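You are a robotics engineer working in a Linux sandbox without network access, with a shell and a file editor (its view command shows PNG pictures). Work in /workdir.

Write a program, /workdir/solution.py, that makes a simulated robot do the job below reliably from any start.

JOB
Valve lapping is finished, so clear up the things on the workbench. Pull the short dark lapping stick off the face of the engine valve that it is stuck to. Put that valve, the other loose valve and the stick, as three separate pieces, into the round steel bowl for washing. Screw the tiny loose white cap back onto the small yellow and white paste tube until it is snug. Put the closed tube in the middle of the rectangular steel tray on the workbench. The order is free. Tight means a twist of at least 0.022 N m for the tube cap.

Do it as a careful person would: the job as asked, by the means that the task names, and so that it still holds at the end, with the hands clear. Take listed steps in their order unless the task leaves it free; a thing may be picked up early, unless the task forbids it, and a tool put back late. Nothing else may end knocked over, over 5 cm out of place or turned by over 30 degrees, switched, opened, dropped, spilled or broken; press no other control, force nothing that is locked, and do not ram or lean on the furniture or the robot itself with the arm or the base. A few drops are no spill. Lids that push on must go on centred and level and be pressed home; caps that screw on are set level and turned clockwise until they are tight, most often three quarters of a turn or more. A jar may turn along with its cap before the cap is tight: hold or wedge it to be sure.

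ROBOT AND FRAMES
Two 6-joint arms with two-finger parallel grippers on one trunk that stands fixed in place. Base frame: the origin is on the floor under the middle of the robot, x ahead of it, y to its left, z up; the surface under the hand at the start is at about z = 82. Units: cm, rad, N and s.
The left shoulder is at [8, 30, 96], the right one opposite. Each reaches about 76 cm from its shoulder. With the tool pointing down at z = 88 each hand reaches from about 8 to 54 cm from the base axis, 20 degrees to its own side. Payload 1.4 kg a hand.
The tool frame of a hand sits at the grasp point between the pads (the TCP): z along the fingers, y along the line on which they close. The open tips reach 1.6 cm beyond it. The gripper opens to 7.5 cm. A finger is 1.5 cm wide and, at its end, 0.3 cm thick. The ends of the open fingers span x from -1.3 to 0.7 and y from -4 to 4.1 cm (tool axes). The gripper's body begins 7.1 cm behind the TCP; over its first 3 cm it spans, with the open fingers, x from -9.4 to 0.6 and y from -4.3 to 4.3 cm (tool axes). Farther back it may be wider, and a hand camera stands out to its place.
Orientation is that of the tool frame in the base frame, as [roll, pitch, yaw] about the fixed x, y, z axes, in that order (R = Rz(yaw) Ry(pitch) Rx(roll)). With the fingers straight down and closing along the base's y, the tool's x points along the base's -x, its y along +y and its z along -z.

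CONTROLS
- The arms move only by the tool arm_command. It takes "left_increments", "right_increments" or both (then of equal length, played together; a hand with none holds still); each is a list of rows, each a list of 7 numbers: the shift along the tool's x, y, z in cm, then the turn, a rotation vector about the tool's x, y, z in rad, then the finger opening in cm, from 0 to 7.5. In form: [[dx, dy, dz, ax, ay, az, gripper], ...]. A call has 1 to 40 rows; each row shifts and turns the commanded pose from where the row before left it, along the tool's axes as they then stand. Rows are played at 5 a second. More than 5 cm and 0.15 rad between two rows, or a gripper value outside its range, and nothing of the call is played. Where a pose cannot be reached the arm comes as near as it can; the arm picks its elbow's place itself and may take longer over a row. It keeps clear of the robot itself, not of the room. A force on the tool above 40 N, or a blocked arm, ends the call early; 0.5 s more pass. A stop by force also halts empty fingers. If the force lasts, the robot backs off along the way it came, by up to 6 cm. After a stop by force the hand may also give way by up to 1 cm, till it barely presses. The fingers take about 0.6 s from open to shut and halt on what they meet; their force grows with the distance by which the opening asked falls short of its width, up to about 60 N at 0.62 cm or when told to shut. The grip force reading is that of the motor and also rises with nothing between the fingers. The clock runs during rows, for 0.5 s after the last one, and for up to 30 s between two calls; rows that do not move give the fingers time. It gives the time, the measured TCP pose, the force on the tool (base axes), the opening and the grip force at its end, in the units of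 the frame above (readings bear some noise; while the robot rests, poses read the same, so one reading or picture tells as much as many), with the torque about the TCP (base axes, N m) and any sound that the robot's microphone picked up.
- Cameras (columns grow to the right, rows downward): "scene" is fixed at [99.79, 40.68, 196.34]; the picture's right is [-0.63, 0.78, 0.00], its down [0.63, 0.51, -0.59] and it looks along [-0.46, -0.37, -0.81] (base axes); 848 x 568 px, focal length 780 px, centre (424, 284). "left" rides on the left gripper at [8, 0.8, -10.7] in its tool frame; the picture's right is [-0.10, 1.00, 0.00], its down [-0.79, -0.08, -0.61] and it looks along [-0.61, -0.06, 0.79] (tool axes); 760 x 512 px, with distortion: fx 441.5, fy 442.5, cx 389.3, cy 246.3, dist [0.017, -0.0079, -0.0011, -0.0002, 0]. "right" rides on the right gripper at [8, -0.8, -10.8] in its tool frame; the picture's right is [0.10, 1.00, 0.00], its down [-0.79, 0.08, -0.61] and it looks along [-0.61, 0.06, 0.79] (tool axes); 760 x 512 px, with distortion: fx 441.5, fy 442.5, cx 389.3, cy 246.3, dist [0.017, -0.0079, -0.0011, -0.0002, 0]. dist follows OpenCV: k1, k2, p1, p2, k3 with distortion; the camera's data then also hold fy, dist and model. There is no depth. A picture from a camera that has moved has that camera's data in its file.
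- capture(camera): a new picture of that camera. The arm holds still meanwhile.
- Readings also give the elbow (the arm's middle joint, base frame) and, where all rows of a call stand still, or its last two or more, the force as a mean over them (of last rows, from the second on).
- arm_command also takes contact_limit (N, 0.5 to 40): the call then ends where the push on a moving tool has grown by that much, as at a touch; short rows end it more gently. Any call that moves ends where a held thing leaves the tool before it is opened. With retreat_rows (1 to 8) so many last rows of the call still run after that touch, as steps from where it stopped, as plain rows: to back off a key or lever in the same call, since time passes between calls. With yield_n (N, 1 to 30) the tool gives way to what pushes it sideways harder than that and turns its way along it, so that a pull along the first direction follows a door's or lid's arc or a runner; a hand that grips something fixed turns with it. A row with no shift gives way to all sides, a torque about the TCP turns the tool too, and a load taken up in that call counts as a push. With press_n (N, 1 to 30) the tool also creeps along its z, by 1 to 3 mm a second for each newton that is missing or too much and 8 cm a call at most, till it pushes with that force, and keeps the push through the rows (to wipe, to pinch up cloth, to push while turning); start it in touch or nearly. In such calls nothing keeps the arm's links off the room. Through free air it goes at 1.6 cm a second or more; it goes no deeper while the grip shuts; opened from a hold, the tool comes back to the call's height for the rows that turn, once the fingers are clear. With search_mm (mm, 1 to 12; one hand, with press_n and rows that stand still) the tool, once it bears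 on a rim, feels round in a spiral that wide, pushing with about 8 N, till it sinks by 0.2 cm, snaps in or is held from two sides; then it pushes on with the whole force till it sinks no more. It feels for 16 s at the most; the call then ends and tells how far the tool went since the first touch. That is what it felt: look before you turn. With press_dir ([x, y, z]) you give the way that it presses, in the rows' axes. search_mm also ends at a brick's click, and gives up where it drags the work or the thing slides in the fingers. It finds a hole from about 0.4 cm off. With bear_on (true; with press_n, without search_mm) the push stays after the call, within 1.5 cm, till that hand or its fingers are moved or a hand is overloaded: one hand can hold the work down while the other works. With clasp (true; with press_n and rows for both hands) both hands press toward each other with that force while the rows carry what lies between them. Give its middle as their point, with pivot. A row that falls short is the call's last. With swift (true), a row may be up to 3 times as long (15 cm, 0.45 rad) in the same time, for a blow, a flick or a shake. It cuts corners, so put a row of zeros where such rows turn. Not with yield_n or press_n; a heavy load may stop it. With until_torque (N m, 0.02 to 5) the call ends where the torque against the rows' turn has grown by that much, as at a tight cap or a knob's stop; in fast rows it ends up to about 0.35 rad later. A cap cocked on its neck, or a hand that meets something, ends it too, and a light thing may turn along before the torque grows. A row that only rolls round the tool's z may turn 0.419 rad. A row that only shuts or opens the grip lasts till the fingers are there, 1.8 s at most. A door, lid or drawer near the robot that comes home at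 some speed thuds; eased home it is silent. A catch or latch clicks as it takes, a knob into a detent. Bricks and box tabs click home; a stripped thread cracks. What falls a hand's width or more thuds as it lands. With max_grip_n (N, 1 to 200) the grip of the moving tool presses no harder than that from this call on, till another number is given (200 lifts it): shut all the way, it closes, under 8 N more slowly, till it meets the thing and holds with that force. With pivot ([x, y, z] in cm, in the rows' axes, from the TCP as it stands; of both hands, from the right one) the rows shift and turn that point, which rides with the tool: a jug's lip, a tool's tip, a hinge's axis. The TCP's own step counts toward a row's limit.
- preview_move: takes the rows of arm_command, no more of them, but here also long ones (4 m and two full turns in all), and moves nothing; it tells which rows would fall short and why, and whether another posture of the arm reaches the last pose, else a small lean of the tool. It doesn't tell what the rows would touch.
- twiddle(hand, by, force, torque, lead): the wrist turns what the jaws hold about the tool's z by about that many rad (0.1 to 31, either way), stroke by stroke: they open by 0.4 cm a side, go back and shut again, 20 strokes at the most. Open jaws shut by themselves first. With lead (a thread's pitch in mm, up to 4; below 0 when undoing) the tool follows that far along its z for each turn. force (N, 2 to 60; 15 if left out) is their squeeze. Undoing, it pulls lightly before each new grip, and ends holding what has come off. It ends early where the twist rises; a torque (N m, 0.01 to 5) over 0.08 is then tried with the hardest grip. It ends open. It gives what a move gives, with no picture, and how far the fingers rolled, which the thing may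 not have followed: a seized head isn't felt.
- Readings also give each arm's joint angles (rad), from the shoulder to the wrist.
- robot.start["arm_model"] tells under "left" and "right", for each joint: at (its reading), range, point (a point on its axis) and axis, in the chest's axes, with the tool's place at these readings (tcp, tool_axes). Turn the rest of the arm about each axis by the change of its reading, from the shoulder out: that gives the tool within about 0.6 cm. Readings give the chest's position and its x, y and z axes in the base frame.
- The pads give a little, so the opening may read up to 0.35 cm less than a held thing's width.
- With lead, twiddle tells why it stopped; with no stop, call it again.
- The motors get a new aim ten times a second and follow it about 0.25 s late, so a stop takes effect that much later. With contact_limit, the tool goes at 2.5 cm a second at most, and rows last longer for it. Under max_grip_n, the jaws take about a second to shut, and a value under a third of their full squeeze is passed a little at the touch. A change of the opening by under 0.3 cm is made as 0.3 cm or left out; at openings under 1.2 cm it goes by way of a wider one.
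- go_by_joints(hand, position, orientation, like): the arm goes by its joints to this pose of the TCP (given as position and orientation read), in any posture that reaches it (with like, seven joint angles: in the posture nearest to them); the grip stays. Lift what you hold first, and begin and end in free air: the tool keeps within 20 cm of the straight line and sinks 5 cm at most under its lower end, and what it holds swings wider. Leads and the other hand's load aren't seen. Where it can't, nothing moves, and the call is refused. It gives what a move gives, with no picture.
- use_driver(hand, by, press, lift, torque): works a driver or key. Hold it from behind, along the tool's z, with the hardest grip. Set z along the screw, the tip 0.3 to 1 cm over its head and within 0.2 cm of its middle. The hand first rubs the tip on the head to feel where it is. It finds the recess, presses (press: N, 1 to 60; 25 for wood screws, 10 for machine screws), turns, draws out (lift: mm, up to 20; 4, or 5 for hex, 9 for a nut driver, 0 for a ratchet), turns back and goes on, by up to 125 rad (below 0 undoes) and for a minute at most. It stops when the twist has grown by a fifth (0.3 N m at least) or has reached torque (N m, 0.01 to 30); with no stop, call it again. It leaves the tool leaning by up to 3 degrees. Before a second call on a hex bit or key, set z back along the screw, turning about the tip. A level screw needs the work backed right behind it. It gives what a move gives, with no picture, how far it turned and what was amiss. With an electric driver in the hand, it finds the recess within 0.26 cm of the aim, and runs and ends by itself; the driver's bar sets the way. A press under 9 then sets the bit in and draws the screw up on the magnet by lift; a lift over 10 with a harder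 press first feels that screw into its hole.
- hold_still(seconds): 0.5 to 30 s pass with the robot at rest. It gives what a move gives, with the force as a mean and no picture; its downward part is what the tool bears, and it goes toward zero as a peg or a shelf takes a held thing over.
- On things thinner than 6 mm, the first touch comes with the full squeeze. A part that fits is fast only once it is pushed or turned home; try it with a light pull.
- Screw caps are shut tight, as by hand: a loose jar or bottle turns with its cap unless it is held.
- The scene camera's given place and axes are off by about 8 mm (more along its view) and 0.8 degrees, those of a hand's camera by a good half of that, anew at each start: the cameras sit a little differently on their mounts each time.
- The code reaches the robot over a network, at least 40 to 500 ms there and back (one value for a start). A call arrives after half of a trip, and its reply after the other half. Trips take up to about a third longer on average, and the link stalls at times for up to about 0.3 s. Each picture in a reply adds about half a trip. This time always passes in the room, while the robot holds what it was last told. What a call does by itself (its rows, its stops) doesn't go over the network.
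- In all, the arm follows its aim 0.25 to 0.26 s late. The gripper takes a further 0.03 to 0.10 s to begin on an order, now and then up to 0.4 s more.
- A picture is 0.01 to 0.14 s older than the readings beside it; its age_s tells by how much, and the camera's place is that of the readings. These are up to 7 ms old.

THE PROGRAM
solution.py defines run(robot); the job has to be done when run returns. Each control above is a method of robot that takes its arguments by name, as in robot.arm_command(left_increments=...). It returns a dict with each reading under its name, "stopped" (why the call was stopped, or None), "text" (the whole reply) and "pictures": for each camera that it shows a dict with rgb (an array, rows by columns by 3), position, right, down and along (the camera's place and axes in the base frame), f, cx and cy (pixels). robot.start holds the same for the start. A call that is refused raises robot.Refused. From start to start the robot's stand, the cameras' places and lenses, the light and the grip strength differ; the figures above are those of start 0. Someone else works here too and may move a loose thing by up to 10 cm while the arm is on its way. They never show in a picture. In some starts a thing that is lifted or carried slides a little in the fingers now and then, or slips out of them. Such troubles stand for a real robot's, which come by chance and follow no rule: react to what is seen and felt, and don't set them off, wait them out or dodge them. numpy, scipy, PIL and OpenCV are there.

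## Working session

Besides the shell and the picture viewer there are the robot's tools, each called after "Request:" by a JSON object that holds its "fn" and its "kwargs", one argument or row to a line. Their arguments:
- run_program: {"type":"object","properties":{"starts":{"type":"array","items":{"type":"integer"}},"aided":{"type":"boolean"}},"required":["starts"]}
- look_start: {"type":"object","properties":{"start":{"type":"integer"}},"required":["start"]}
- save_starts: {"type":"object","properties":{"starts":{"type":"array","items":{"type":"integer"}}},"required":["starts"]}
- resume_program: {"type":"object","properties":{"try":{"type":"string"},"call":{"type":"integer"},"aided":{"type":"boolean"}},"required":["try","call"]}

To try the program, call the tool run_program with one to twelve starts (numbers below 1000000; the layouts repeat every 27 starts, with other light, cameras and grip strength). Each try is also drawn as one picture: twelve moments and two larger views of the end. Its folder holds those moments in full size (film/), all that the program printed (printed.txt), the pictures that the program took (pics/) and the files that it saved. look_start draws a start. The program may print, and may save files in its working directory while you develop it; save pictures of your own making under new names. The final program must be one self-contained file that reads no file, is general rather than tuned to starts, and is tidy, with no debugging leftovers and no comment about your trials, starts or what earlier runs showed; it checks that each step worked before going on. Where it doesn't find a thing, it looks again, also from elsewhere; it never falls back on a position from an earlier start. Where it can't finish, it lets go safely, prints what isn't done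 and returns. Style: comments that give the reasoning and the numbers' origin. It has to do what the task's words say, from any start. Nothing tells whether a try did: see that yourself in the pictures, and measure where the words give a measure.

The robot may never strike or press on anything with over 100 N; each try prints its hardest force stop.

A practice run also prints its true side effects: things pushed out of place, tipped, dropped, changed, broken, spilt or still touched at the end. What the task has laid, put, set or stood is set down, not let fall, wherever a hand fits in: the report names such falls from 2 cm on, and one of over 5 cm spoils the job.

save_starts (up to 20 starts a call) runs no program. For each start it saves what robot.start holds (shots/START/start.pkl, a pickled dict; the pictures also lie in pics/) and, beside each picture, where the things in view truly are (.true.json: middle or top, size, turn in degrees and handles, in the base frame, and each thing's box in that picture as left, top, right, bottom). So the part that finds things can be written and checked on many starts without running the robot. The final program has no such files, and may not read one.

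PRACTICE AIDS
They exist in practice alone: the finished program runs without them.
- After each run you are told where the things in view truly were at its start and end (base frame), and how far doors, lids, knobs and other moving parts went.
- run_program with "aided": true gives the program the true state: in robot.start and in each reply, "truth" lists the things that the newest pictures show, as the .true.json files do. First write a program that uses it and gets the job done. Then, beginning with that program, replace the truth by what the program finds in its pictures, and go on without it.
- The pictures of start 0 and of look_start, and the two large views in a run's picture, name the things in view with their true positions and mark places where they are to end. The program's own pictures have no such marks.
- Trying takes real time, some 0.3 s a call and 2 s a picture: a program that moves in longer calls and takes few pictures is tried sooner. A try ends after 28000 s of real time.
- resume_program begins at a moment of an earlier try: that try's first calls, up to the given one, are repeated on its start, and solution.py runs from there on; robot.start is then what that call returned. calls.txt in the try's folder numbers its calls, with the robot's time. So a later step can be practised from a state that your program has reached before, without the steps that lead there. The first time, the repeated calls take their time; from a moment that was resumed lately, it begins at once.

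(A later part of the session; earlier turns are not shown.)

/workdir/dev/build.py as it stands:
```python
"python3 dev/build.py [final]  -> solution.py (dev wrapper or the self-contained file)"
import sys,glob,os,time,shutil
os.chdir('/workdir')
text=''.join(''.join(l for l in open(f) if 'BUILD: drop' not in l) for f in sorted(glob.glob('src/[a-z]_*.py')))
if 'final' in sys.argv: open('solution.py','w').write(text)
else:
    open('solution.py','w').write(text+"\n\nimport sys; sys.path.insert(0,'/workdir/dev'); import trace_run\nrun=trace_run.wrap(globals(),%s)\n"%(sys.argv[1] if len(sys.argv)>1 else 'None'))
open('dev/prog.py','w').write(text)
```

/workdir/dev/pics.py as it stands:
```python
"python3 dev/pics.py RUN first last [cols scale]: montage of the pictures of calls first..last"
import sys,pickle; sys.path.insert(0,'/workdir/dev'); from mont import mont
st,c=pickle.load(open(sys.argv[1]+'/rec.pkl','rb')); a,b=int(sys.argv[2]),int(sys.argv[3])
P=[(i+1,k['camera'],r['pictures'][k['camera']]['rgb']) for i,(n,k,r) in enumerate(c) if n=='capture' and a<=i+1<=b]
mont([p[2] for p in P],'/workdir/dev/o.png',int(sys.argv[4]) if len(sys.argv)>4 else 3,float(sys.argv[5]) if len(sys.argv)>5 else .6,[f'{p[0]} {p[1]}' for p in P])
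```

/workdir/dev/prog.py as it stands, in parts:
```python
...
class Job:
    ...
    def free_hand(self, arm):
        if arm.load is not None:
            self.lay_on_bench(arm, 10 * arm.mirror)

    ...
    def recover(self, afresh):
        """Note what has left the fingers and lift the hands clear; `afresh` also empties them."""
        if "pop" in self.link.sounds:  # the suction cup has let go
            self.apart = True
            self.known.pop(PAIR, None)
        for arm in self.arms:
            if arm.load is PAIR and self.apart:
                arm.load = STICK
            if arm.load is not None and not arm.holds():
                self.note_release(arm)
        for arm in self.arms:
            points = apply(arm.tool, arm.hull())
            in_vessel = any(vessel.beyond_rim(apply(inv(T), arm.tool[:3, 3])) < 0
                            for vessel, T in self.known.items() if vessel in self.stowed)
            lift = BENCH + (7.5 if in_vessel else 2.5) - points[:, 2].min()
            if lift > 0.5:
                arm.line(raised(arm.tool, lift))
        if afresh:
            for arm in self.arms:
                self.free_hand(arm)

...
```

Request:
{"fn": "run_program", "kwargs": {
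  "starts": [157,165,166,167,168,169,170,171,173,178],
  "aided": true
}}

```text
start 157: the program ran to its end; ended at 525 s after 222 calls; force stops 0; side effects: none; picture: runs/043_start157/film.png
truly, at the start (base frame, cm): intake valve middle [51.9, 15.4, 83.5], turned -90.0 degrees; steel wash bowl middle [63.0, 28.0, 85.0], turned -90.0 degrees; exhaust valve middle [47.9, 25.2, 82.6], turned 148.0 degrees; lapping stick middle [45.9, 18.2, 82.9], turned -90.0 degrees; valve paste tube middle [45.0, -6.1, 82.9], turned 90.0 degrees; small steel tray middle [61.0, -12.0, 84.0], turned -90.0 degrees; wire brush middle [42.4, -38.6, 82.8], turned -90.0 degrees; tube cap middle [45.0, 10.0, 82.4], turned -90.0 degrees; paint brush middle [65.0, -38.0, 82.7], turned -70.0 degrees
truly, at the end (base frame, cm): intake valve middle [63.2, 26.1, 83.1], turned -77.0 degrees; steel wash bowl middle [63.0, 28.0, 85.0], turned -90.0 degrees; exhaust valve middle [63.6, 30.2, 83.1], turned -46.0 degrees; lapping stick middle [63.2, 27.8, 83.2], turned -83.0 degrees; valve paste tube middle [61.3, -11.9, 83.1], turned 133.0 degrees; small steel tray middle [61.0, -12.0, 84.0], turned -90.0 degrees; wire brush middle [42.4, -38.6, 82.8], turned -90.0 degrees; right workbench drawer middle [49.7, -21.8, 67.0], slid to 0.0 (shut 0.0, open 32.0); left workbench drawer middle [49.7, 36.7, 67.0], slid to 0.0 (shut 0.0, open 32.0); tube cap middle [62.9, -14.4, 83.2], turned -34.0 degrees; paint brush middle [65.0, -38.0, 82.7], turned -70.0 degrees
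truly, parts that move: left workbench drawer slides from 0 (shut) to 320 (open) mm: 0 at the start, 0 to 0 on the way, 0 at the end; right workbench drawer slides from 0 (shut) to 320 (open) mm: 0 at the start, 0 to 0 on the way, 0 at the end
The job is done.

start 165: the program ran to its end; ended at 533 s after 212 calls; force stops 0; side effects: none; picture: runs/043_start165/film.png
truly, at the start (base frame, cm): intake valve middle [46.9, 10.4, 83.5], turned -90.0 degrees; steel wash bowl middle [58.0, 23.0, 85.0], turned -90.0 degrees; exhaust valve middle [42.9, 20.2, 82.6], turned 148.0 degrees; lapping stick middle [40.9, 13.2, 82.9], turned -90.0 degrees; valve paste tube middle [40.0, -11.1, 82.9], turned 90.0 degrees; small steel tray middle [56.0, -17.0, 84.0], turned -90.0 degrees; wire brush middle [37.4, -43.6, 82.8], turned -90.0 degrees; paint brush middle [60.0, -43.0, 82.7], turned -70.0 degrees; tube cap middle [40.0, 5.0, 82.4], turned -90.0 degrees; cotton rag middle [62.8, 62.6, 82.1], its own corners [[52.0, 73.3, 82.2], [52.1, 51.7, 82.2], [73.9, 51.8, 82.1], [73.5, 73.8, 82.2]], 98% lying open
truly, at the end (base frame, cm): intake valve middle [58.4, 20.8, 83.2], turned -94.0 degrees; steel wash bowl middle [58.0, 23.0, 85.0], turned -90.0 degrees; exhaust valve middle [58.6, 24.9, 83.1], turned -70.0 degrees; lapping stick middle [58.2, 22.9, 83.2], turned -88.0 degrees; valve paste tube middle [56.3, -17.5, 83.1], turned -58.0 degrees; small steel tray middle [56.0, -17.0, 84.0], turned -90.0 degrees; wire brush middle [37.4, -43.6, 82.8], turned -90.0 degrees; tube cap middle [55.3, -14.7, 83.2], turned 137.0 degrees; right workbench drawer middle [44.7, -26.8, 67.0], slid to 0.0 (shut 0.0, open 32.0); paint brush middle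 [60.0, -43.0, 82.7], turned -70.0 degrees
truly, parts that move: left workbench drawer slides from 0 (shut) to 320 (open) mm: 0 at the start, 0 to 0 on the way, 0 at the end; right workbench drawer slides from 0 (shut) to 320 (open) mm: 0 at the start, 0 to 0 on the way, 0 at the end
The job is done.

start 166: the program ran to its end; ended at 539 s after 221 calls; force stops 0; side effects: none; picture: runs/043_start166/film.png
truly, at the start (base frame, cm): intake valve middle [51.9, 10.4, 83.5], turned -90.0 degrees; steel wash bowl middle [63.0, 23.0, 85.0], turned -90.0 degrees; exhaust valve middle [47.9, 20.2, 82.6], turned 148.0 degrees; lapping stick middle [45.9, 13.2, 82.9], turned -90.0 degrees; valve paste tube middle [45.0, -11.1, 82.9], turned 90.0 degrees; small steel tray middle [61.0, -17.0, 84.0], turned -90.0 degrees; wire brush middle [42.4, -43.6, 82.8], turned -90.0 degrees; tube cap middle [45.0, 5.0, 82.4], turned -90.0 degrees; cotton rag middle [67.8, 62.6, 82.1], its own corners [[57.0, 73.3, 82.2], [57.1, 51.7, 82.2], [78.9, 51.8, 82.1], [78.5, 73.8, 82.2]], 98% lying open
truly, at the end (base frame, cm): intake valve middle [63.5, 21.1, 83.1], turned -92.0 degrees; steel wash bowl middle [63.0, 23.0, 85.0], turned -90.0 degrees; exhaust valve middle [63.8, 25.1, 83.1], turned 33.0 degrees; lapping stick middle [64.1, 23.2, 83.2], turned -94.0 degrees; valve paste tube middle [61.3, -17.5, 83.1], turned -81.0 degrees; small steel tray middle [61.0, -17.0, 84.0], turned -90.0 degrees; wire brush middle [42.4, -43.6, 82.8], turned -90.0 degrees; right workbench drawer middle [49.7, -26.8, 67.0], slid to 0.0 (shut 0.0, open 32.0); left workbench drawer middle [49.7, 31.7, 67.0], slid to 0.0 (shut 0.0, open 32.0); tube cap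 middle [61.4, -14.6, 83.2], turned 177.0 degrees; paint brush middle [65.0, -43.0, 82.7], turned -70.0 degrees
truly, parts that move: left workbench drawer slides from 0 (shut) to 320 (open) mm: 0 at the start, 0 to 0 on the way, 0 at the end; right workbench drawer slides from 0 (shut) to 320 (open) mm: 0 at the start, 0 to 0 on the way, 0 at the end
Setback: the left arm stopped (stopped in row 4 (left hand): the held thing left the tool; the commanded pose is now the measured one).
The job is done.

start 167: the program ran to its end; ended at 498 s after 209 calls; force stops 0; side effects: none; picture: runs/043_start167/film.png
truly, at the start (base frame, cm): intake valve middle [46.9, 5.4, 83.5], turned -90.0 degrees; steel wash bowl middle [58.0, 18.0, 85.0], turned -90.0 degrees; exhaust valve middle [42.9, 15.2, 82.6], turned 148.0 degrees; lapping stick middle [40.9, 8.2, 82.9], turned -90.0 degrees; valve paste tube middle [40.0, -16.1, 82.9], turned 90.0 degrees; small steel tray middle [56.0, -22.0, 84.0], turned -90.0 degrees; wire brush middle [37.4, -48.6, 82.8], turned -90.0 degrees; paint brush middle [60.0, -48.0, 82.7], turned -70.0 degrees; tube cap middle [40.0, 0.0, 82.4], turned -90.0 degrees; cotton rag middle [62.8, 57.6, 82.1], its own corners [[52.0, 68.3, 82.2], [52.1, 46.7, 82.2], [73.9, 46.8, 82.1], [73.5, 68.8, 82.2]], 98% lying open
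truly, at the end (base frame, cm): intake valve middle [57.8, 16.0, 83.1], turned -99.0 degrees; steel wash bowl middle [58.0, 18.0, 85.0], turned -90.0 degrees; exhaust valve middle [58.2, 19.9, 83.0], turned -118.0 degrees; lapping stick middle [58.0, 18.0, 83.2], turned -98.0 degrees; valve paste tube middle [56.0, -22.5, 83.1], turned -87.0 degrees; small steel tray middle [56.0, -22.0, 84.0], turned -90.0 degrees; wire brush middle [37.4, -48.6, 82.8], turned -90.0 degrees; tube cap middle [56.4, -19.6, 83.2], turned -2.0 degrees; right workbench drawer middle [44.7, -31.8, 67.0], slid to 0.0 (shut 0.0, open 32.0); paint brush middle [60.0, -48.0, 82.7], turned -70.0 degrees
truly, parts that move: left workbench drawer slides from 0 (shut) to 320 (open) mm: 0 at the start, 0 to 0 on the way, 0 at the end; right workbench drawer slides from 0 (shut) to 320 (open) mm: 0 at the start, 0 to 0 on the way, 0 at the end
The job is done.

start 168: the program ran to its end; ended at 548 s after 216 calls; force stops 0; side effects: none; picture: runs/043_start168/film.png
truly, at the start (base frame, cm): intake valve middle [51.9, 5.4, 83.5], turned -90.0 degrees; steel wash bowl middle [63.0, 18.0, 85.0], turned -90.0 degrees; exhaust valve middle [47.9, 15.2, 82.6], turned 148.0 degrees; lapping stick middle [45.9, 8.2, 82.9], turned -90.0 degrees; valve paste tube middle [45.0, -16.1, 82.9], turned 90.0 degrees; small steel tray middle [61.0, -22.0, 84.0], turned -90.0 degrees; wire brush middle [42.4, -48.6, 82.8], turned -90.0 degrees; tube cap middle [45.0, 0.0, 82.4], turned -90.0 degrees; paint brush middle [65.0, -48.0, 82.7], turned -70.0 degrees; cotton rag middle [67.8, 57.6, 82.1], its own corners [[57.0, 68.3, 82.2], [57.1, 46.7, 82.2], [78.9, 46.8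, 82.1], [78.5, 68.8, 82.2]], 98% lying open
truly, at the end (base frame, cm): intake valve middle [63.1, 15.7, 83.3], turned -108.0 degrees; steel wash bowl middle [63.0, 18.0, 85.0], turned -90.0 degrees; exhaust valve middle [63.0, 20.2, 83.1], turned -126.0 degrees; lapping stick middle [63.0, 17.4, 83.1], turned 62.0 degrees; valve paste tube middle [61.6, -22.6, 83.1], turned -68.0 degrees; small steel tray middle [61.0, -22.0, 84.0], turned -90.0 degrees; wire brush middle [42.4, -48.6, 82.8], turned -90.0 degrees; tube cap middle [61.0, -19.7, 83.2], turned 11.0 degrees; right workbench drawer middle [49.7, -31.8, 67.0], slid to 0.0 (shut 0.0, open 32.0); left workbench drawer middle [49.7, 26.7, 67.0], slid to 0.0 (shut 0.0, open 32.0); paint brush middle [65.0, -48.0, 82.7], turned -70.0 degrees
truly, parts that move: left workbench drawer slides from 0 (shut) to 320 (open) mm: 0 at the start, 0 to 0 on the way, 0 at the end; right workbench drawer slides from 0 (shut) to 320 (open) mm: 0 at the start, 0 to 0 on the way, 0 at the end
The job is done.

start 169: the program ran to its end; ended at 511 s after 204 calls; force stops 0; side effects: none; picture: runs/043_start169/film.png
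truly, at the start (base frame, cm): intake valve middle [51.9, 15.4, 83.5], turned -90.0 degrees; steel wash bowl middle [63.0, 28.0, 85.0], turned -90.0 degrees; exhaust valve middle [47.9, 25.2, 82.6], turned 148.0 degrees; lapping stick middle [45.9, 18.2, 82.9], turned -90.0 degrees; valve paste tube middle [45.0, -6.1, 82.9], turned 90.0 degrees; small steel tray middle [61.0, -12.0, 84.0], turned -90.0 degrees; wire brush middle [42.4, -38.6, 82.8], turned -90.0 degrees; tube cap middle [45.0, 10.0, 82.4], turned -90.0 degrees; paint brush middle [65.0, -38.0, 82.7], turned -70.0 degrees
truly, at the end (base frame, cm): intake valve middle [63.4, 25.7, 83.1], turned -84.0 degrees; steel wash bowl middle [63.0, 28.0, 85.0], turned -90.0 degrees; exhaust valve middle [63.7, 29.8, 83.1], turned 58.0 degrees; lapping stick middle [63.7, 27.3, 83.2], turned 80.0 degrees; valve paste tube middle [61.0, -11.9, 83.1], turned 129.0 degrees; small steel tray middle [61.0, -12.0, 84.0], turned -90.0 degrees; wire brush middle [42.4, -38.6, 82.8], turned -90.0 degrees; right workbench drawer middle [49.7, -21.8, 67.0], slid to 0.0 (shut 0.0, open 32.0); tube cap middle [62.4, -14.5, 83.2], turned -134.0 degrees; paint brush middle [65.0, -38.0, 82.7], turned -70.0 degrees
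truly, parts that move: left workbench drawer slides from 0 (shut) to 320 (open) mm: 0 at the start, 0 to 0 on the way, 0 at the end; right workbench drawer slides from 0 (shut) to 320 (open) mm: 0 at the start, 0 to 0 on the way, 0 at the end
The job is done.

start 170: the program ran to its end; ended at 533 s after 208 calls; force stops 0; side effects: none; picture: runs/043_start170/film.png
truly, at the start (base frame, cm): intake valve middle [46.9, 10.4, 83.5], turned -90.0 degrees; steel wash bowl middle [58.0, 23.0, 85.0], turned -90.0 degrees; exhaust valve middle [42.9, 20.2, 82.6], turned 148.0 degrees; lapping stick middle [40.9, 13.2, 82.9], turned -90.0 degrees; valve paste tube middle [40.0, -11.1, 82.9], turned 90.0 degrees; small steel tray middle [56.0, -17.0, 84.0], turned -90.0 degrees; wire brush middle [37.4, -43.6, 82.8], turned -90.0 degrees; paint brush middle [60.0, -43.0, 82.7], turned -70.0 degrees; tube cap middle [40.0, 5.0, 82.4], turned -90.0 degrees; cotton rag middle [62.8, 62.6, 82.1], its own corners [[52.0, 73.3, 82.2], [52.1, 51.7, 82.2], [73.9, 51.8, 82.1], [73.5, 73.8, 82.2]], 98% lying open
truly, at the end (base frame, cm): intake valve middle [58.0, 20.7, 83.1], turned -99.0 degrees; steel wash bowl middle [58.0, 23.0, 85.0], turned -90.0 degrees; exhaust valve middle [58.8, 24.4, 83.0], turned -67.0 degrees; lapping stick middle [58.3, 22.8, 83.2], turned -87.0 degrees; valve paste tube middle [56.0, -17.7, 83.1], turned -80.0 degrees; small steel tray middle [56.0, -17.0, 84.0], turned -90.0 degrees; wire brush middle [37.4, -43.6, 82.8], turned -90.0 degrees; tube cap middle [56.0, -14.7, 83.2], turned 110.0 degrees; right workbench drawer middle [44.7, -26.8, 67.0], slid to 0.0 (shut 0.0, open 32.0); paint brush middle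 [60.0, -43.0, 82.7], turned -70.0 degrees
truly, parts that move: left workbench drawer slides from 0 (shut) to 320 (open) mm: 0 at the start, 0 to 0 on the way, 0 at the end; right workbench drawer slides from 0 (shut) to 320 (open) mm: 0 at the start, 0 to 0 on the way, 0 at the end
The job is done.

start 171: the program ran to its end; ended at 801 s after 295 calls; force stops 0; side effects: none; picture: runs/043_start171/film.png
truly, at the start (base frame, cm): intake valve middle [51.9, 10.4, 83.5], turned -90.0 degrees; steel wash bowl middle [63.0, 23.0, 85.0], turned -90.0 degrees; exhaust valve middle [47.9, 20.2, 82.6], turned 148.0 degrees; lapping stick middle [45.9, 13.2, 82.9], turned -90.0 degrees; valve paste tube middle [45.0, -11.1, 82.9], turned 90.0 degrees; small steel tray middle [61.0, -17.0, 84.0], turned -90.0 degrees; wire brush middle [42.4, -43.6, 82.8], turned -90.0 degrees; tube cap middle [45.0, 5.0, 82.4], turned -90.0 degrees; paint brush middle [65.0, -43.0, 82.7], turned -70.0 degrees; cotton rag middle [67.8, 62.6, 82.1], its own corners [[57.0, 73.3, 82.2], [57.1, 51.7, 82.2], [78.9, 51.8, 82.1], [78.5, 73.8, 82.2]], 98% lying open
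truly, at the end (base frame, cm): intake valve middle [63.2, 20.8, 83.2], turned 122.0 degrees; steel wash bowl middle [63.0, 23.0, 85.0], turned -90.0 degrees; exhaust valve middle [63.8, 25.2, 83.1], turned 67.0 degrees; lapping stick middle [63.6, 22.8, 83.1], turned 80.0 degrees; valve paste tube middle [60.9, -17.0, 83.1], turned 124.0 degrees; small steel tray middle [61.0, -17.0, 84.0], turned -90.0 degrees; wire brush middle [42.4, -43.6, 82.8], turned -90.0 degrees; tube cap middle [62.0, -19.7, 83.2], turned 22.0 degrees; left workbench drawer middle [49.7, 31.7, 67.0], slid to 0.0 (shut 0.0, open 32.0); right workbench drawer middle [49.7, -26.8, 67.0], slid to 0.0 (shut 0.0, open 32.0); paint brush middle [65.0, -43.0, 82.7], turned -70.0 degrees
truly, parts that move: left workbench drawer slides from 0 (shut) to 320 (open) mm: 0 at the start, 0 to 0 on the way, 0 at the end; right workbench drawer slides from 0 (shut) to 320 (open) mm: 0 at the start, 0 to 0 on the way, 0 at the end
Setback: the stick with its valve is not seen clearly in the left hand.
Setback: the stick with its valve is not seen clearly in the left hand.
The job is done.

start 173: the program ran to its end; ended at 546 s after 225 calls; force stops 0; side effects: none; picture: runs/043_start173/film.png
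truly, at the start (base frame, cm): intake valve middle [51.9, 5.4, 83.5], turned -90.0 degrees; steel wash bowl middle [63.0, 18.0, 85.0], turned -90.0 degrees; exhaust valve middle [47.9, 15.2, 82.6], turned 148.0 degrees; lapping stick middle [45.9, 8.2, 82.9], turned -90.0 degrees; valve paste tube middle [45.0, -16.1, 82.9], turned 90.0 degrees; small steel tray middle [61.0, -22.0, 84.0], turned -90.0 degrees; wire brush middle [42.4, -48.6, 82.8], turned -90.0 degrees; tube cap middle [45.0, 0.0, 82.4], turned -90.0 degrees; paint brush middle [65.0, -48.0, 82.7], turned -70.0 degrees; cotton rag middle [67.8, 57.6, 82.1], its own corners [[57.0, 68.3, 82.2], [57.1, 46.7, 82.2], [78.9, 46.8, 82.1], [78.5, 68.8, 82.2]], 98% lying open
truly, at the end (base frame, cm): intake valve middle [63.0, 15.8, 83.2], turned -104.0 degrees; steel wash bowl middle [63.0, 18.0, 85.0], turned -90.0 degrees; exhaust valve middle [63.4, 20.0, 83.0], turned -117.0 degrees; lapping stick middle [63.4, 18.3, 83.1], turned -107.0 degrees; valve paste tube middle [60.9, -21.5, 83.1], turned 121.0 degrees; small steel tray middle [61.0, -22.0, 84.0], turned -90.0 degrees; wire brush middle [42.4, -48.6, 82.8], turned -90.0 degrees; tube cap middle [61.9, -24.3, 83.2], turned -159.0 degrees; right workbench drawer middle [49.7, -31.8, 67.0], slid to 0.0 (shut 0.0, open 32.0); left workbench drawer middle [49.7, 26.7, 67.0], slid to 0.0 (shut 0.0, open 32.0); paint brush middle [65.0, -48.0, 82.7], turned -70.0 degrees
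truly, parts that move: left workbench drawer slides from 0 (shut) to 320 (open) mm: 0 at the start, 0 to 0 on the way, 0 at the end; right workbench drawer slides from 0 (shut) to 320 (open) mm: 0 at the start, 0 to 0 on the way, 0 at the end
Setback: the right arm stopped (stopped in row 24 (right hand): the held thing left the tool; the commanded pose is now the measured one).
The job is done.

start 178: the program ran to its end; ended at 506 s after 207 calls; force stops 0; side effects: none; picture: runs/043_start178/film.png
truly, at the start (base frame, cm): intake valve middle [51.9, 5.4, 83.5], turned -90.0 degrees; steel wash bowl middle [63.0, 18.0, 85.0], turned -90.0 degrees; exhaust valve middle [47.9, 15.2, 82.6], turned 148.0 degrees; lapping stick middle [45.9, 8.2, 82.9], turned -90.0 degrees; valve paste tube middle [45.0, -16.1, 82.9], turned 90.0 degrees; small steel tray middle [61.0, -22.0, 84.0], turned -90.0 degrees; wire brush middle [42.4, -48.6, 82.8], turned -90.0 degrees; tube cap middle [45.0, 0.0, 82.4], turned -90.0 degrees; paint brush middle [65.0, -48.0, 82.7], turned -70.0 degrees; cotton rag middle [67.8, 57.6, 82.1], its own corners [[57.0, 68.3, 82.2], [57.1, 46.7, 82.2], [78.9, 46.8, 82.1], [78.5, 68.8, 82.2]], 98% lying open
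truly, at the end (base frame, cm): intake valve middle [63.0, 15.9, 83.2], turned -91.0 degrees; steel wash bowl middle [63.0, 18.0, 85.0], turned -90.0 degrees; exhaust valve middle [64.2, 19.8, 83.0], turned -77.0 degrees; lapping stick middle [63.8, 18.4, 83.2], turned -96.0 degrees; valve paste tube middle [60.5, -21.8, 83.1], turned 123.0 degrees; small steel tray middle [61.0, -22.0, 84.0], turned -90.0 degrees; wire brush middle [42.4, -48.6, 82.8], turned -90.0 degrees; tube cap middle [61.7, -24.6, 83.2], turned 23.0 degrees; right workbench drawer middle [49.7, -31.8, 67.0], slid to 0.0 (shut 0.0, open 32.0); left workbench drawer middle [49.7, 26.7, 67.0], slid to 0.0 (shut 0.0, open 32.0); paint brush middle [65.0, -48.0, 82.7], turned -70.0 degrees
truly, parts that move: left workbench drawer slides from 0 (shut) to 320 (open) mm: 0 at the start, 0 to 0 on the way, 0 at the end; right workbench drawer slides from 0 (shut) to 320 (open) mm: 0 at the start, 0 to 0 on the way, 0 at the end
The job is done.
```

```bash
cd /workdir; timeout 300 python3 dev/t71.py 043; sed -n '/separate/,/stow left stick/p' runs/043_start171/log.txt | cut -c1-220; timeout 100 python3 dev/pics.py runs/043_start171 44 100 4 0.45
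```

```text
043_start157 71 r freed valve dz 0.4 dtilt -0 w 0.31; 212 r tube dz 0.0 dtilt 16 w 2.50; 213 r tube dz -0.1 dtilt -14 w 2.50
043_start165 
043_start166 69 r freed valve dz -0.5 dtilt 0 w 0.34; 71 r freed valve dz 0.8 dtilt 1 w 0.34
043_start167 72 r freed valve dz -0.7 dtilt 0 w 0.32; 74 r freed valve dz 1.1 dtilt -0 w 0.32
043_start168 
043_start169 194 r tube dz 0.4 dtilt 17 w 2.64; 195 r tube dz -0.0 dtilt -16 w 2.64
043_start170 
043_start171 50 l stick with its valve dz -0.2 dtilt 20 w 0.66; 73 l stick with its valve dz -0.2 dtilt -14 w 0.66; 200 r tube dz -0.4 dtilt 1 w 2.60; 284 r tube dz 0.5 dtilt 2 w 2.55
043_start173 69 r freed valve dz 0.4 dtilt 0 w 0.32; 118 r tube dz -7.1 dtilt -31 w 0.00; 211 r tube dz 0.2 dtilt 14 w 2.59; 219 r tube dz -0.1 dtilt -13 w 2.58
043_start178 66 r freed valve dz -0.8 dtilt 0 w 0.34; 68 r freed valve dz 0.5 dtilt 2 w 0.34
 42   135s separate 
 42   135s take left stick with its valve
 44   150s    search stick with its valve [53.4  10.6  -0.42] 0.83 [0]
 45   155s    settle left [46.57 13.69 86.29] miss [-0.04 -0.09  0.01] [-0.1 -0.2 -0.1] q [ 0.41  0.56  1.58  0.66  1.57 -0.03] [1]
 47   157s outlined stick with its valve (.)
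 48   161s    fingers left w 0.66 [1]
 48   161s    holds stick with its valve [-2.55  0.    1.66] [-0.97  0.01  0.25] tip z 82.16
 49   162s present_valve 
 51   167s    settle left [36.11  0.74 87.1 ] miss [ 0.17  0.04 -0.04] [-0.1 -0.   0.2] q [ 0.51  0.36  2.21 -0.17  1.02  0.84] [1]
 52   171s pull_off 
 53   172s    settle right [41.56 -1.99 88.18] miss [-0.09 -0.08  0.17] [0.1 0.2 0.2] q [0.36 0.65 1.63 0.52 0.78 0.51] [1]
 55   172s    measure stick with its valve in left [-2.64 -0.19  1.93] x[-0.89 -0.01  0.46] fit 0.36 e [0. 0. 0.] [2]
 56   176s    fingers right w 3.01 [1]
 57   178s   SETBACK in pull_off the stick with its valve is not seen clearly in the left hand
 57   178s recover 
 57   178s separate 
 57   178s take left stick with its valve
 57   178s present_valve 
 60   184s    settle left [36.11  0.74 87.1 ] miss [ 0.06  0.04 -0.08] [0.1 0.1 0.1] q [ 0.51  0.36  2.21 -0.17  1.02  0.84] [1]
 61   187s pull_off 
 62   189s    settle right [41.47 -2.02 88.14] miss [-0.06  0.01 -0.01] [ 0.   0.1 -0.2] q [0.36 0.65 1.65 0.49 0.78 0.52] [1]
 64   189s    measure stick with its valve in left [-2.93 -0.21  2.14] x[-0.9  -0.01  0.43] fit 0.33 e [0. 0. 0.] [2]
 65   192s    fingers right w 3.01 [1]
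 66   194s   SETBACK in pull_off the stick with its valve is not seen clearly in the left hand
 66   194s recover 
 66   194s lay_on_bench left 10
 68   201s    ! heard pop
 68   201s set_down left T[35.01 10.   84.22] x[-0.96  0.   -0.3 ] 4.50
 72   206s    settle left [35.01 10.   85.22] miss [-0.05  0.04  0.29] [ 0.  -0.1 -0.1] q [0.63 0.33 1.95 0.63 1.75 0.6 ] [4]
 74   210s    fingers left w 1.87 [1]
 76   212s separate 
 76   212s take left stick with its valve
 78   214s    search stick with its valve [41.44  9.28 -0.06] 0.59 [0]
 80   221s    settle left [33.95  9.7  86.29] miss [-0.12  0.03 -0.18] [0.2 0.1 0. ] q [0.67 0.26 2.01 0.59 1.77 0.58] [2]
 82   223s outlined stick with its valve (.)
 83   226s find stick with its valve
 83   226s look_at [37.23  9.52 83.23] 23
 85   229s    search stick with its valve [32.85 10.04  3.1 ] 0.52 [0]
 85   229s look_at [37.23  9.52 82.  ] 32
 87   235s    search stick with its valve [41.4   9.66  0.  ] 0.40 [0]
 87   235s look_at [34.  9. 82.] 32
 89   240s    search stick with its valve [34.54  9.89  3.07] 0.54 [0]
 89   240s look_at [38.76  9.61 83.23] 23
 91   247s    search stick with its valve [42.95  9.59 -0.05] 0.50 [0]
 91   247s look_at [46.  9. 82.] 32
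 93   254s    search stick with its valve [34.85 10.04  3.08] 0.52 [0]
 93   254s look_at [39.06  9.79 83.23] 23
 95   259s    search stick with its valve [42.81  9.37 -0.05] 0.52 [0]
 95   259s look_at [34. 26. 82.] 32
 97   266s    search stick with its valve [34.48 10.35  3.07] 0.56 [0]
 97   266s look_at [38.68 10.03 83.23] 23
 99   273s    search stick with its valve [41.31  9.46 -0.07] 0.48 [0]
 99   273s look_at [46. 26. 82.] 32
101   280s    search stick with its valve [34.74 10.3   3.07] 0.56 [0]
101   280s look_at [38.95  9.99 83.23] 23
103   286s    search stick with its valve [42.88  9.39 -0.05] 0.51 [0]
103   286s look_at [34. -9. 82.] 32
106   297s    search stick with its valve [32.29  9.02 -2.99] 0.55 [0]
106   297s look_at [36.46  9.66 83.23] 23
109   307s    search stick with its valve [41.18  9.6  -0.06] 0.52 [0]
109   307s look_at [46. -9. 82.] 32
112   318s    search stick with its valve [42.74  7.49 -0.19] 0.37 [0]
112   318s look_at [58.  9. 82.] 32
115   328s    search stick with its valve [56.44 -6.35  3.02] 0.34 [0]
115   328s look_at [58. 26. 82.] 32
117   334s    search stick with its valve [58.67 -3.62  2.69] 0.31 [0]
117   334s look_at [58. -9. 82.] 32
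120   343s    search stick with its valve [45.3  -4.91 -1.59] 0.28 [0]
120   343s look_at [ 34. -26.  82.] 32
122   350s    search stick with its valve [ 29.87 -11.51  -1.57] 0.08 [0]
122   350s look_at [ 46. -26.  82.] 32
124   355s    search stick with its valve [ 46.13 -35.44   1.66] 0.09 [0]
124   355s look_at [ 58. -26.  82.] 32
126   361s    search stick with its valve [ 60.62 -30.92   1.78] 0.09 [0]
126   361s   SETBACK in find the stick with its valve is nowhere to be seen
126   361s find stick
126   361s look_at [46.  0. 82.] 32
129   371s    search stick [ 43.35 -44.51   1.27] 0.46 [0]
129   371s look_at [ 44.09 -42.12  82.73] 23
132   380s    search stick [ 43.16 -35.72   2.01] 0.37 [0]
132   380s look_at [46. -9. 82.] 32
134   387s    search stick [36.21  9.46 -3.04] 0.54 [0]
134   387s look_at [33.72  9.2  82.73] 23
137   395s    search stick [31.03  9.91  0.01] 0.78 [0]
137   395s find freed valve
137   395s look_at [46.  0. 82.] 32
139   401s    search freed valve [43.35  9.28 -0.08] 0.74 [0]
139   401s look_at [42.46  9.35 82.72] 23
141   405s    search freed valve [43.26  9.34 -0.07] 0.91 [0]
141   405s stow left stick bowl 0.00
```

View /workdir/dev/o.png

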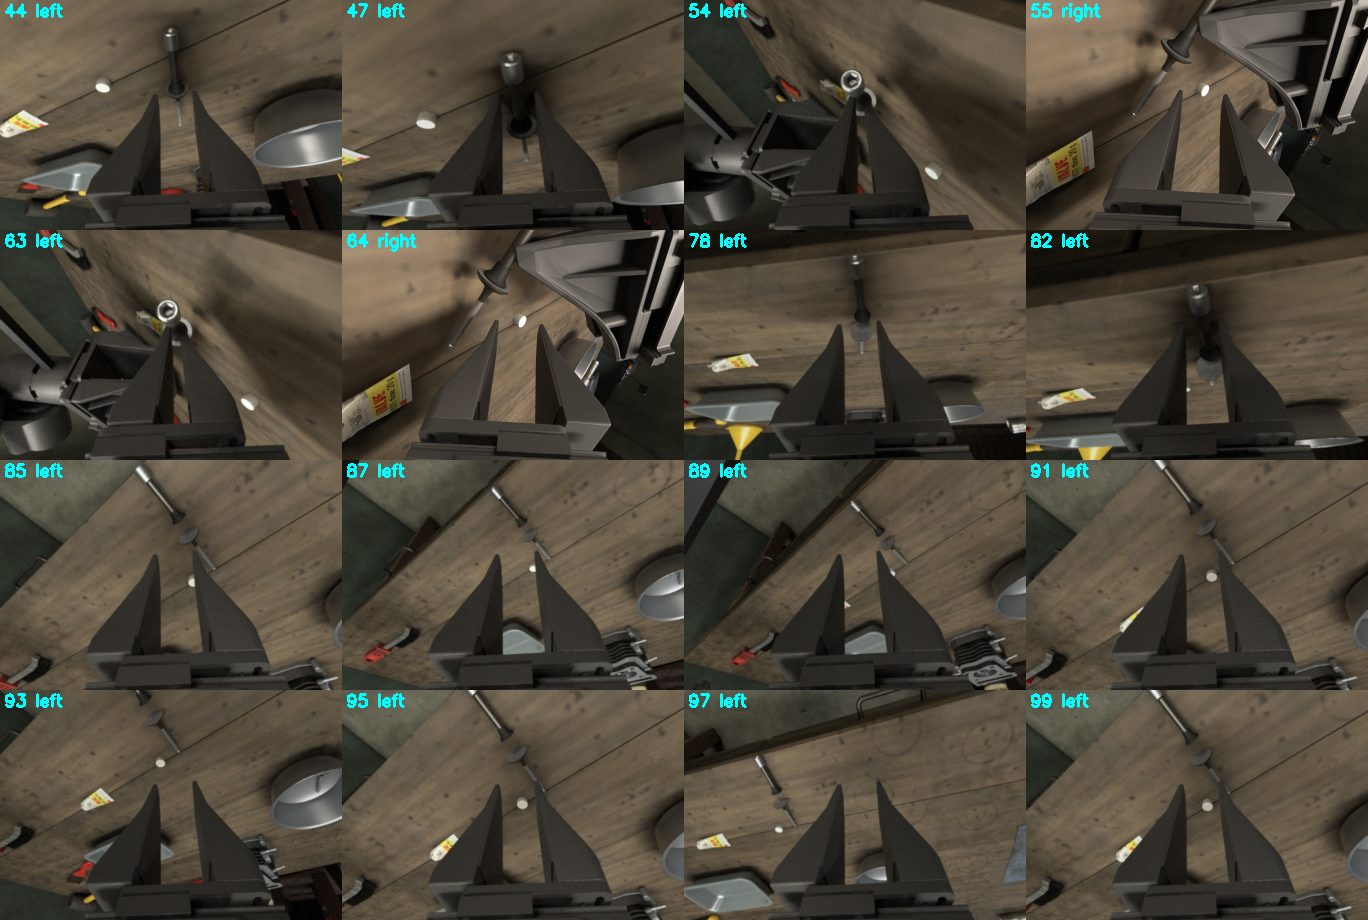

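```bash
cd /workdir; cat > /tmp/e3.py <<'E'
import sys; sys.path.insert(0,'/workdir/dev'); from ed import *
sub(D,'''            for arm in self.arms:
                self.free_hand(arm)

    def attempt''','''            for arm in self.arms:
                self.free_hand(arm)
            self.recover(afresh=False)  # the cup may have let go meanwhile

    def attempt''')
E
python3 /tmp/e3.py; python3 dev/build.py; grep -n "SETBACK" runs/043_*/log.txt | cut -c1-200; sed -n '/close_tube/,/bring_cap/p' runs/043_start173/log.txt | cut -c1-200; grep -n -B12 -A16 "SETBACK" runs/043_start166/log.txt | cut -c1-200
```

```text
runs/043_start166/log.txt:78: 95   244s   SETBACK in take the left arm stopped (stopped in row 4 (left hand): the held thing left the tool; the commanded pose is now the measured one)
runs/043_start171/log.txt:42: 57   178s   SETBACK in pull_off the stick with its valve is not seen clearly in the left hand
runs/043_start171/log.txt:52: 66   194s   SETBACK in pull_off the stick with its valve is not seen clearly in the left hand
runs/043_start171/log.txt:103:126   361s   SETBACK in find the stick with its valve is nowhere to be seen
runs/043_start173/log.txt:104:118   317s   SETBACK in close_tube the right arm stopped (stopped in row 24 (right hand): the held thing left the tool; the commanded pose is now the measured one)
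100   258s close_tube 
100   258s take_cap 
100   258s take left cap
102   273s    search cap [43.97  0.61  1.    0.  ] 0.84 [0]
103   276s    settle left [43.97  0.61 86.18] miss [ 0.01 -0.04  0.11] [-0.1 -0.2  0.1] q [0.58 0.94 0.9  1.22 1.54 1.41] [1]
105   278s outlined cap (.)
106   282s    fingers left w 1.40 [1]
106   282s    holds cap [0.   0.   1.85] [ 0. -0. -1.] tip z 82.25
107   283s take right tube
110   293s    search tube [ 44.43 -14.33  -1.73] 0.76 [0]
112   299s    search tube [ 44.44 -14.54  -1.73] 0.69 [0]
113   304s    settle right [ 44.05 -16.9   86.16] miss [0.04 0.01 0.01] [0.1 0.1 0. ] q [ 0.42  0.68  1.39  1.06  1.58 -1.  ] [1]
115   305s outlined tube (.)
116   309s    fingers right w 2.68 [1]
116   309s    holds tube [1.82 0.   0.81] [ 1.   -0.   -0.05] tip z 82.24
118   317s    STOP stopped in row 24 (right hand): the held thing left the tool; the commanded pose is now the measured one
118   317s   SETBACK in close_tube the right arm stopped (stopped in row 24 (right hand): the held thing left the tool; the commanded pose is now the measured one)
118   317s recover 
118   317s close_tube 
118   317s take_cap 
118   317s take left cap
118   317s take right tube
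120   320s    search tube [38.13  0.4   1.98] 0.30 [0]
120   320s find tube
120   320s look_at [34.16 -1.16 82.59] 23
122   327s    search tube [38.56  1.65  3.11] 0.72 [0]
124   333s    search tube [38.62  1.57  3.11] 0.68 [0]
125   338s    settle right [36.22  1.65 86.16] miss [0.17 0.14 0.09] [ 0.2 -0.6 -0.1] q [0.72 0.87 1.06 1.19 1.58 0.75] [1]
127   340s outlined tube (.)
128   343s    fingers right w 2.62 [1]
128   343s    holds tube [1.77 0.   0.79] [ 1.    0.01 -0.05] tip z 82.22
131   351s    settle right [34.71  1.79 94.17] miss [-0.05  0.08 -0.3 ] [-0.3 -0.2  0.2] q [0.42 0.77 1.53 1.04 0.41 1.31] [1]
132   354s bring_cap 
66- 86   215s    (negative test)
67- 86   215s    on_floor freed valve [ 0.27 -0.71  1.22  0.  ] 0.19 [0]
68- 86   215s stow left freed valve bowl -2.20
69- 86   215s take left freed valve
70- 88   231s    search freed valve [40.28  2.87  0.02] 0.89 [0]
71- 90   234s    search freed valve [40.39  2.99  0.03] 0.89 [0]
72- 91   238s    settle left [38.37  2.94 86.27] miss [ 0.01 -0.1  -0.06] [-0.2  0.2  0. ] q [0.7  0.54 1.61 0.79 1.8  0.69] [1]
73- 93   240s outlined freed valve (.)
74- 94   242s    fingers left w 0.37 [1]
75- 94   242s    holds freed valve [ 2.64  0.   -0.25] [-0.88 -0.    0.48] tip z 82.17
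76- 95   244s    STOP stopped in row 4 (left hand): the held thing left the tool; the commanded pose is now the measured one
77- 95   244s    ! heard thud
78: 95   244s   SETBACK in take the left arm stopped (stopped in row 4 (left hand): the held thing left the tool; the commanded pose is now the measured one)
79- 95   244s recover 
80- 95   244s stow left freed valve bowl -2.20
81- 95   244s take left freed valve
82- 97   245s    search freed valve [42.2   2.91  0.02] 0.91 [0]
83- 99   249s    search freed valve [42.43  3.    0.03] 0.89 [0]
84-101   254s    settle left [40.4   2.95 86.27] miss [0.06 0.01 0.13] [ 0.  -0.2  0.1] q [0.67 0.59 1.52 0.82 1.8  0.66] [2]
85-103   256s outlined freed valve (.)
86-104   258s    fingers left w 0.37 [1]
87-104   258s    holds freed valve [ 2.54  0.   -0.19] [-0.88  0.    0.48] tip z 82.18
88-105   259s put_into left bowl -2.20
89-107   264s    search bowl [64.58 21.66  0.  ] 0.87 [0]
90-107   264s set_down left T[63.2  19.84 85.11] x[-0.88 -0.05 -0.48] 9.85
91-108   268s    settle left [63.2  19.84 86.11] miss [-0.1   0.05 -0.18] [ 0.1  0.2 -0.1] q [0.09 1.04 0.82 0.81 1.36 0.12] [1]
92-110   270s    fingers left w 1.57 [1]
93-112   273s seen_in bowl freed valve
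94-112   273s look_at [64.58 21.66 82.  ] 28 -2
```

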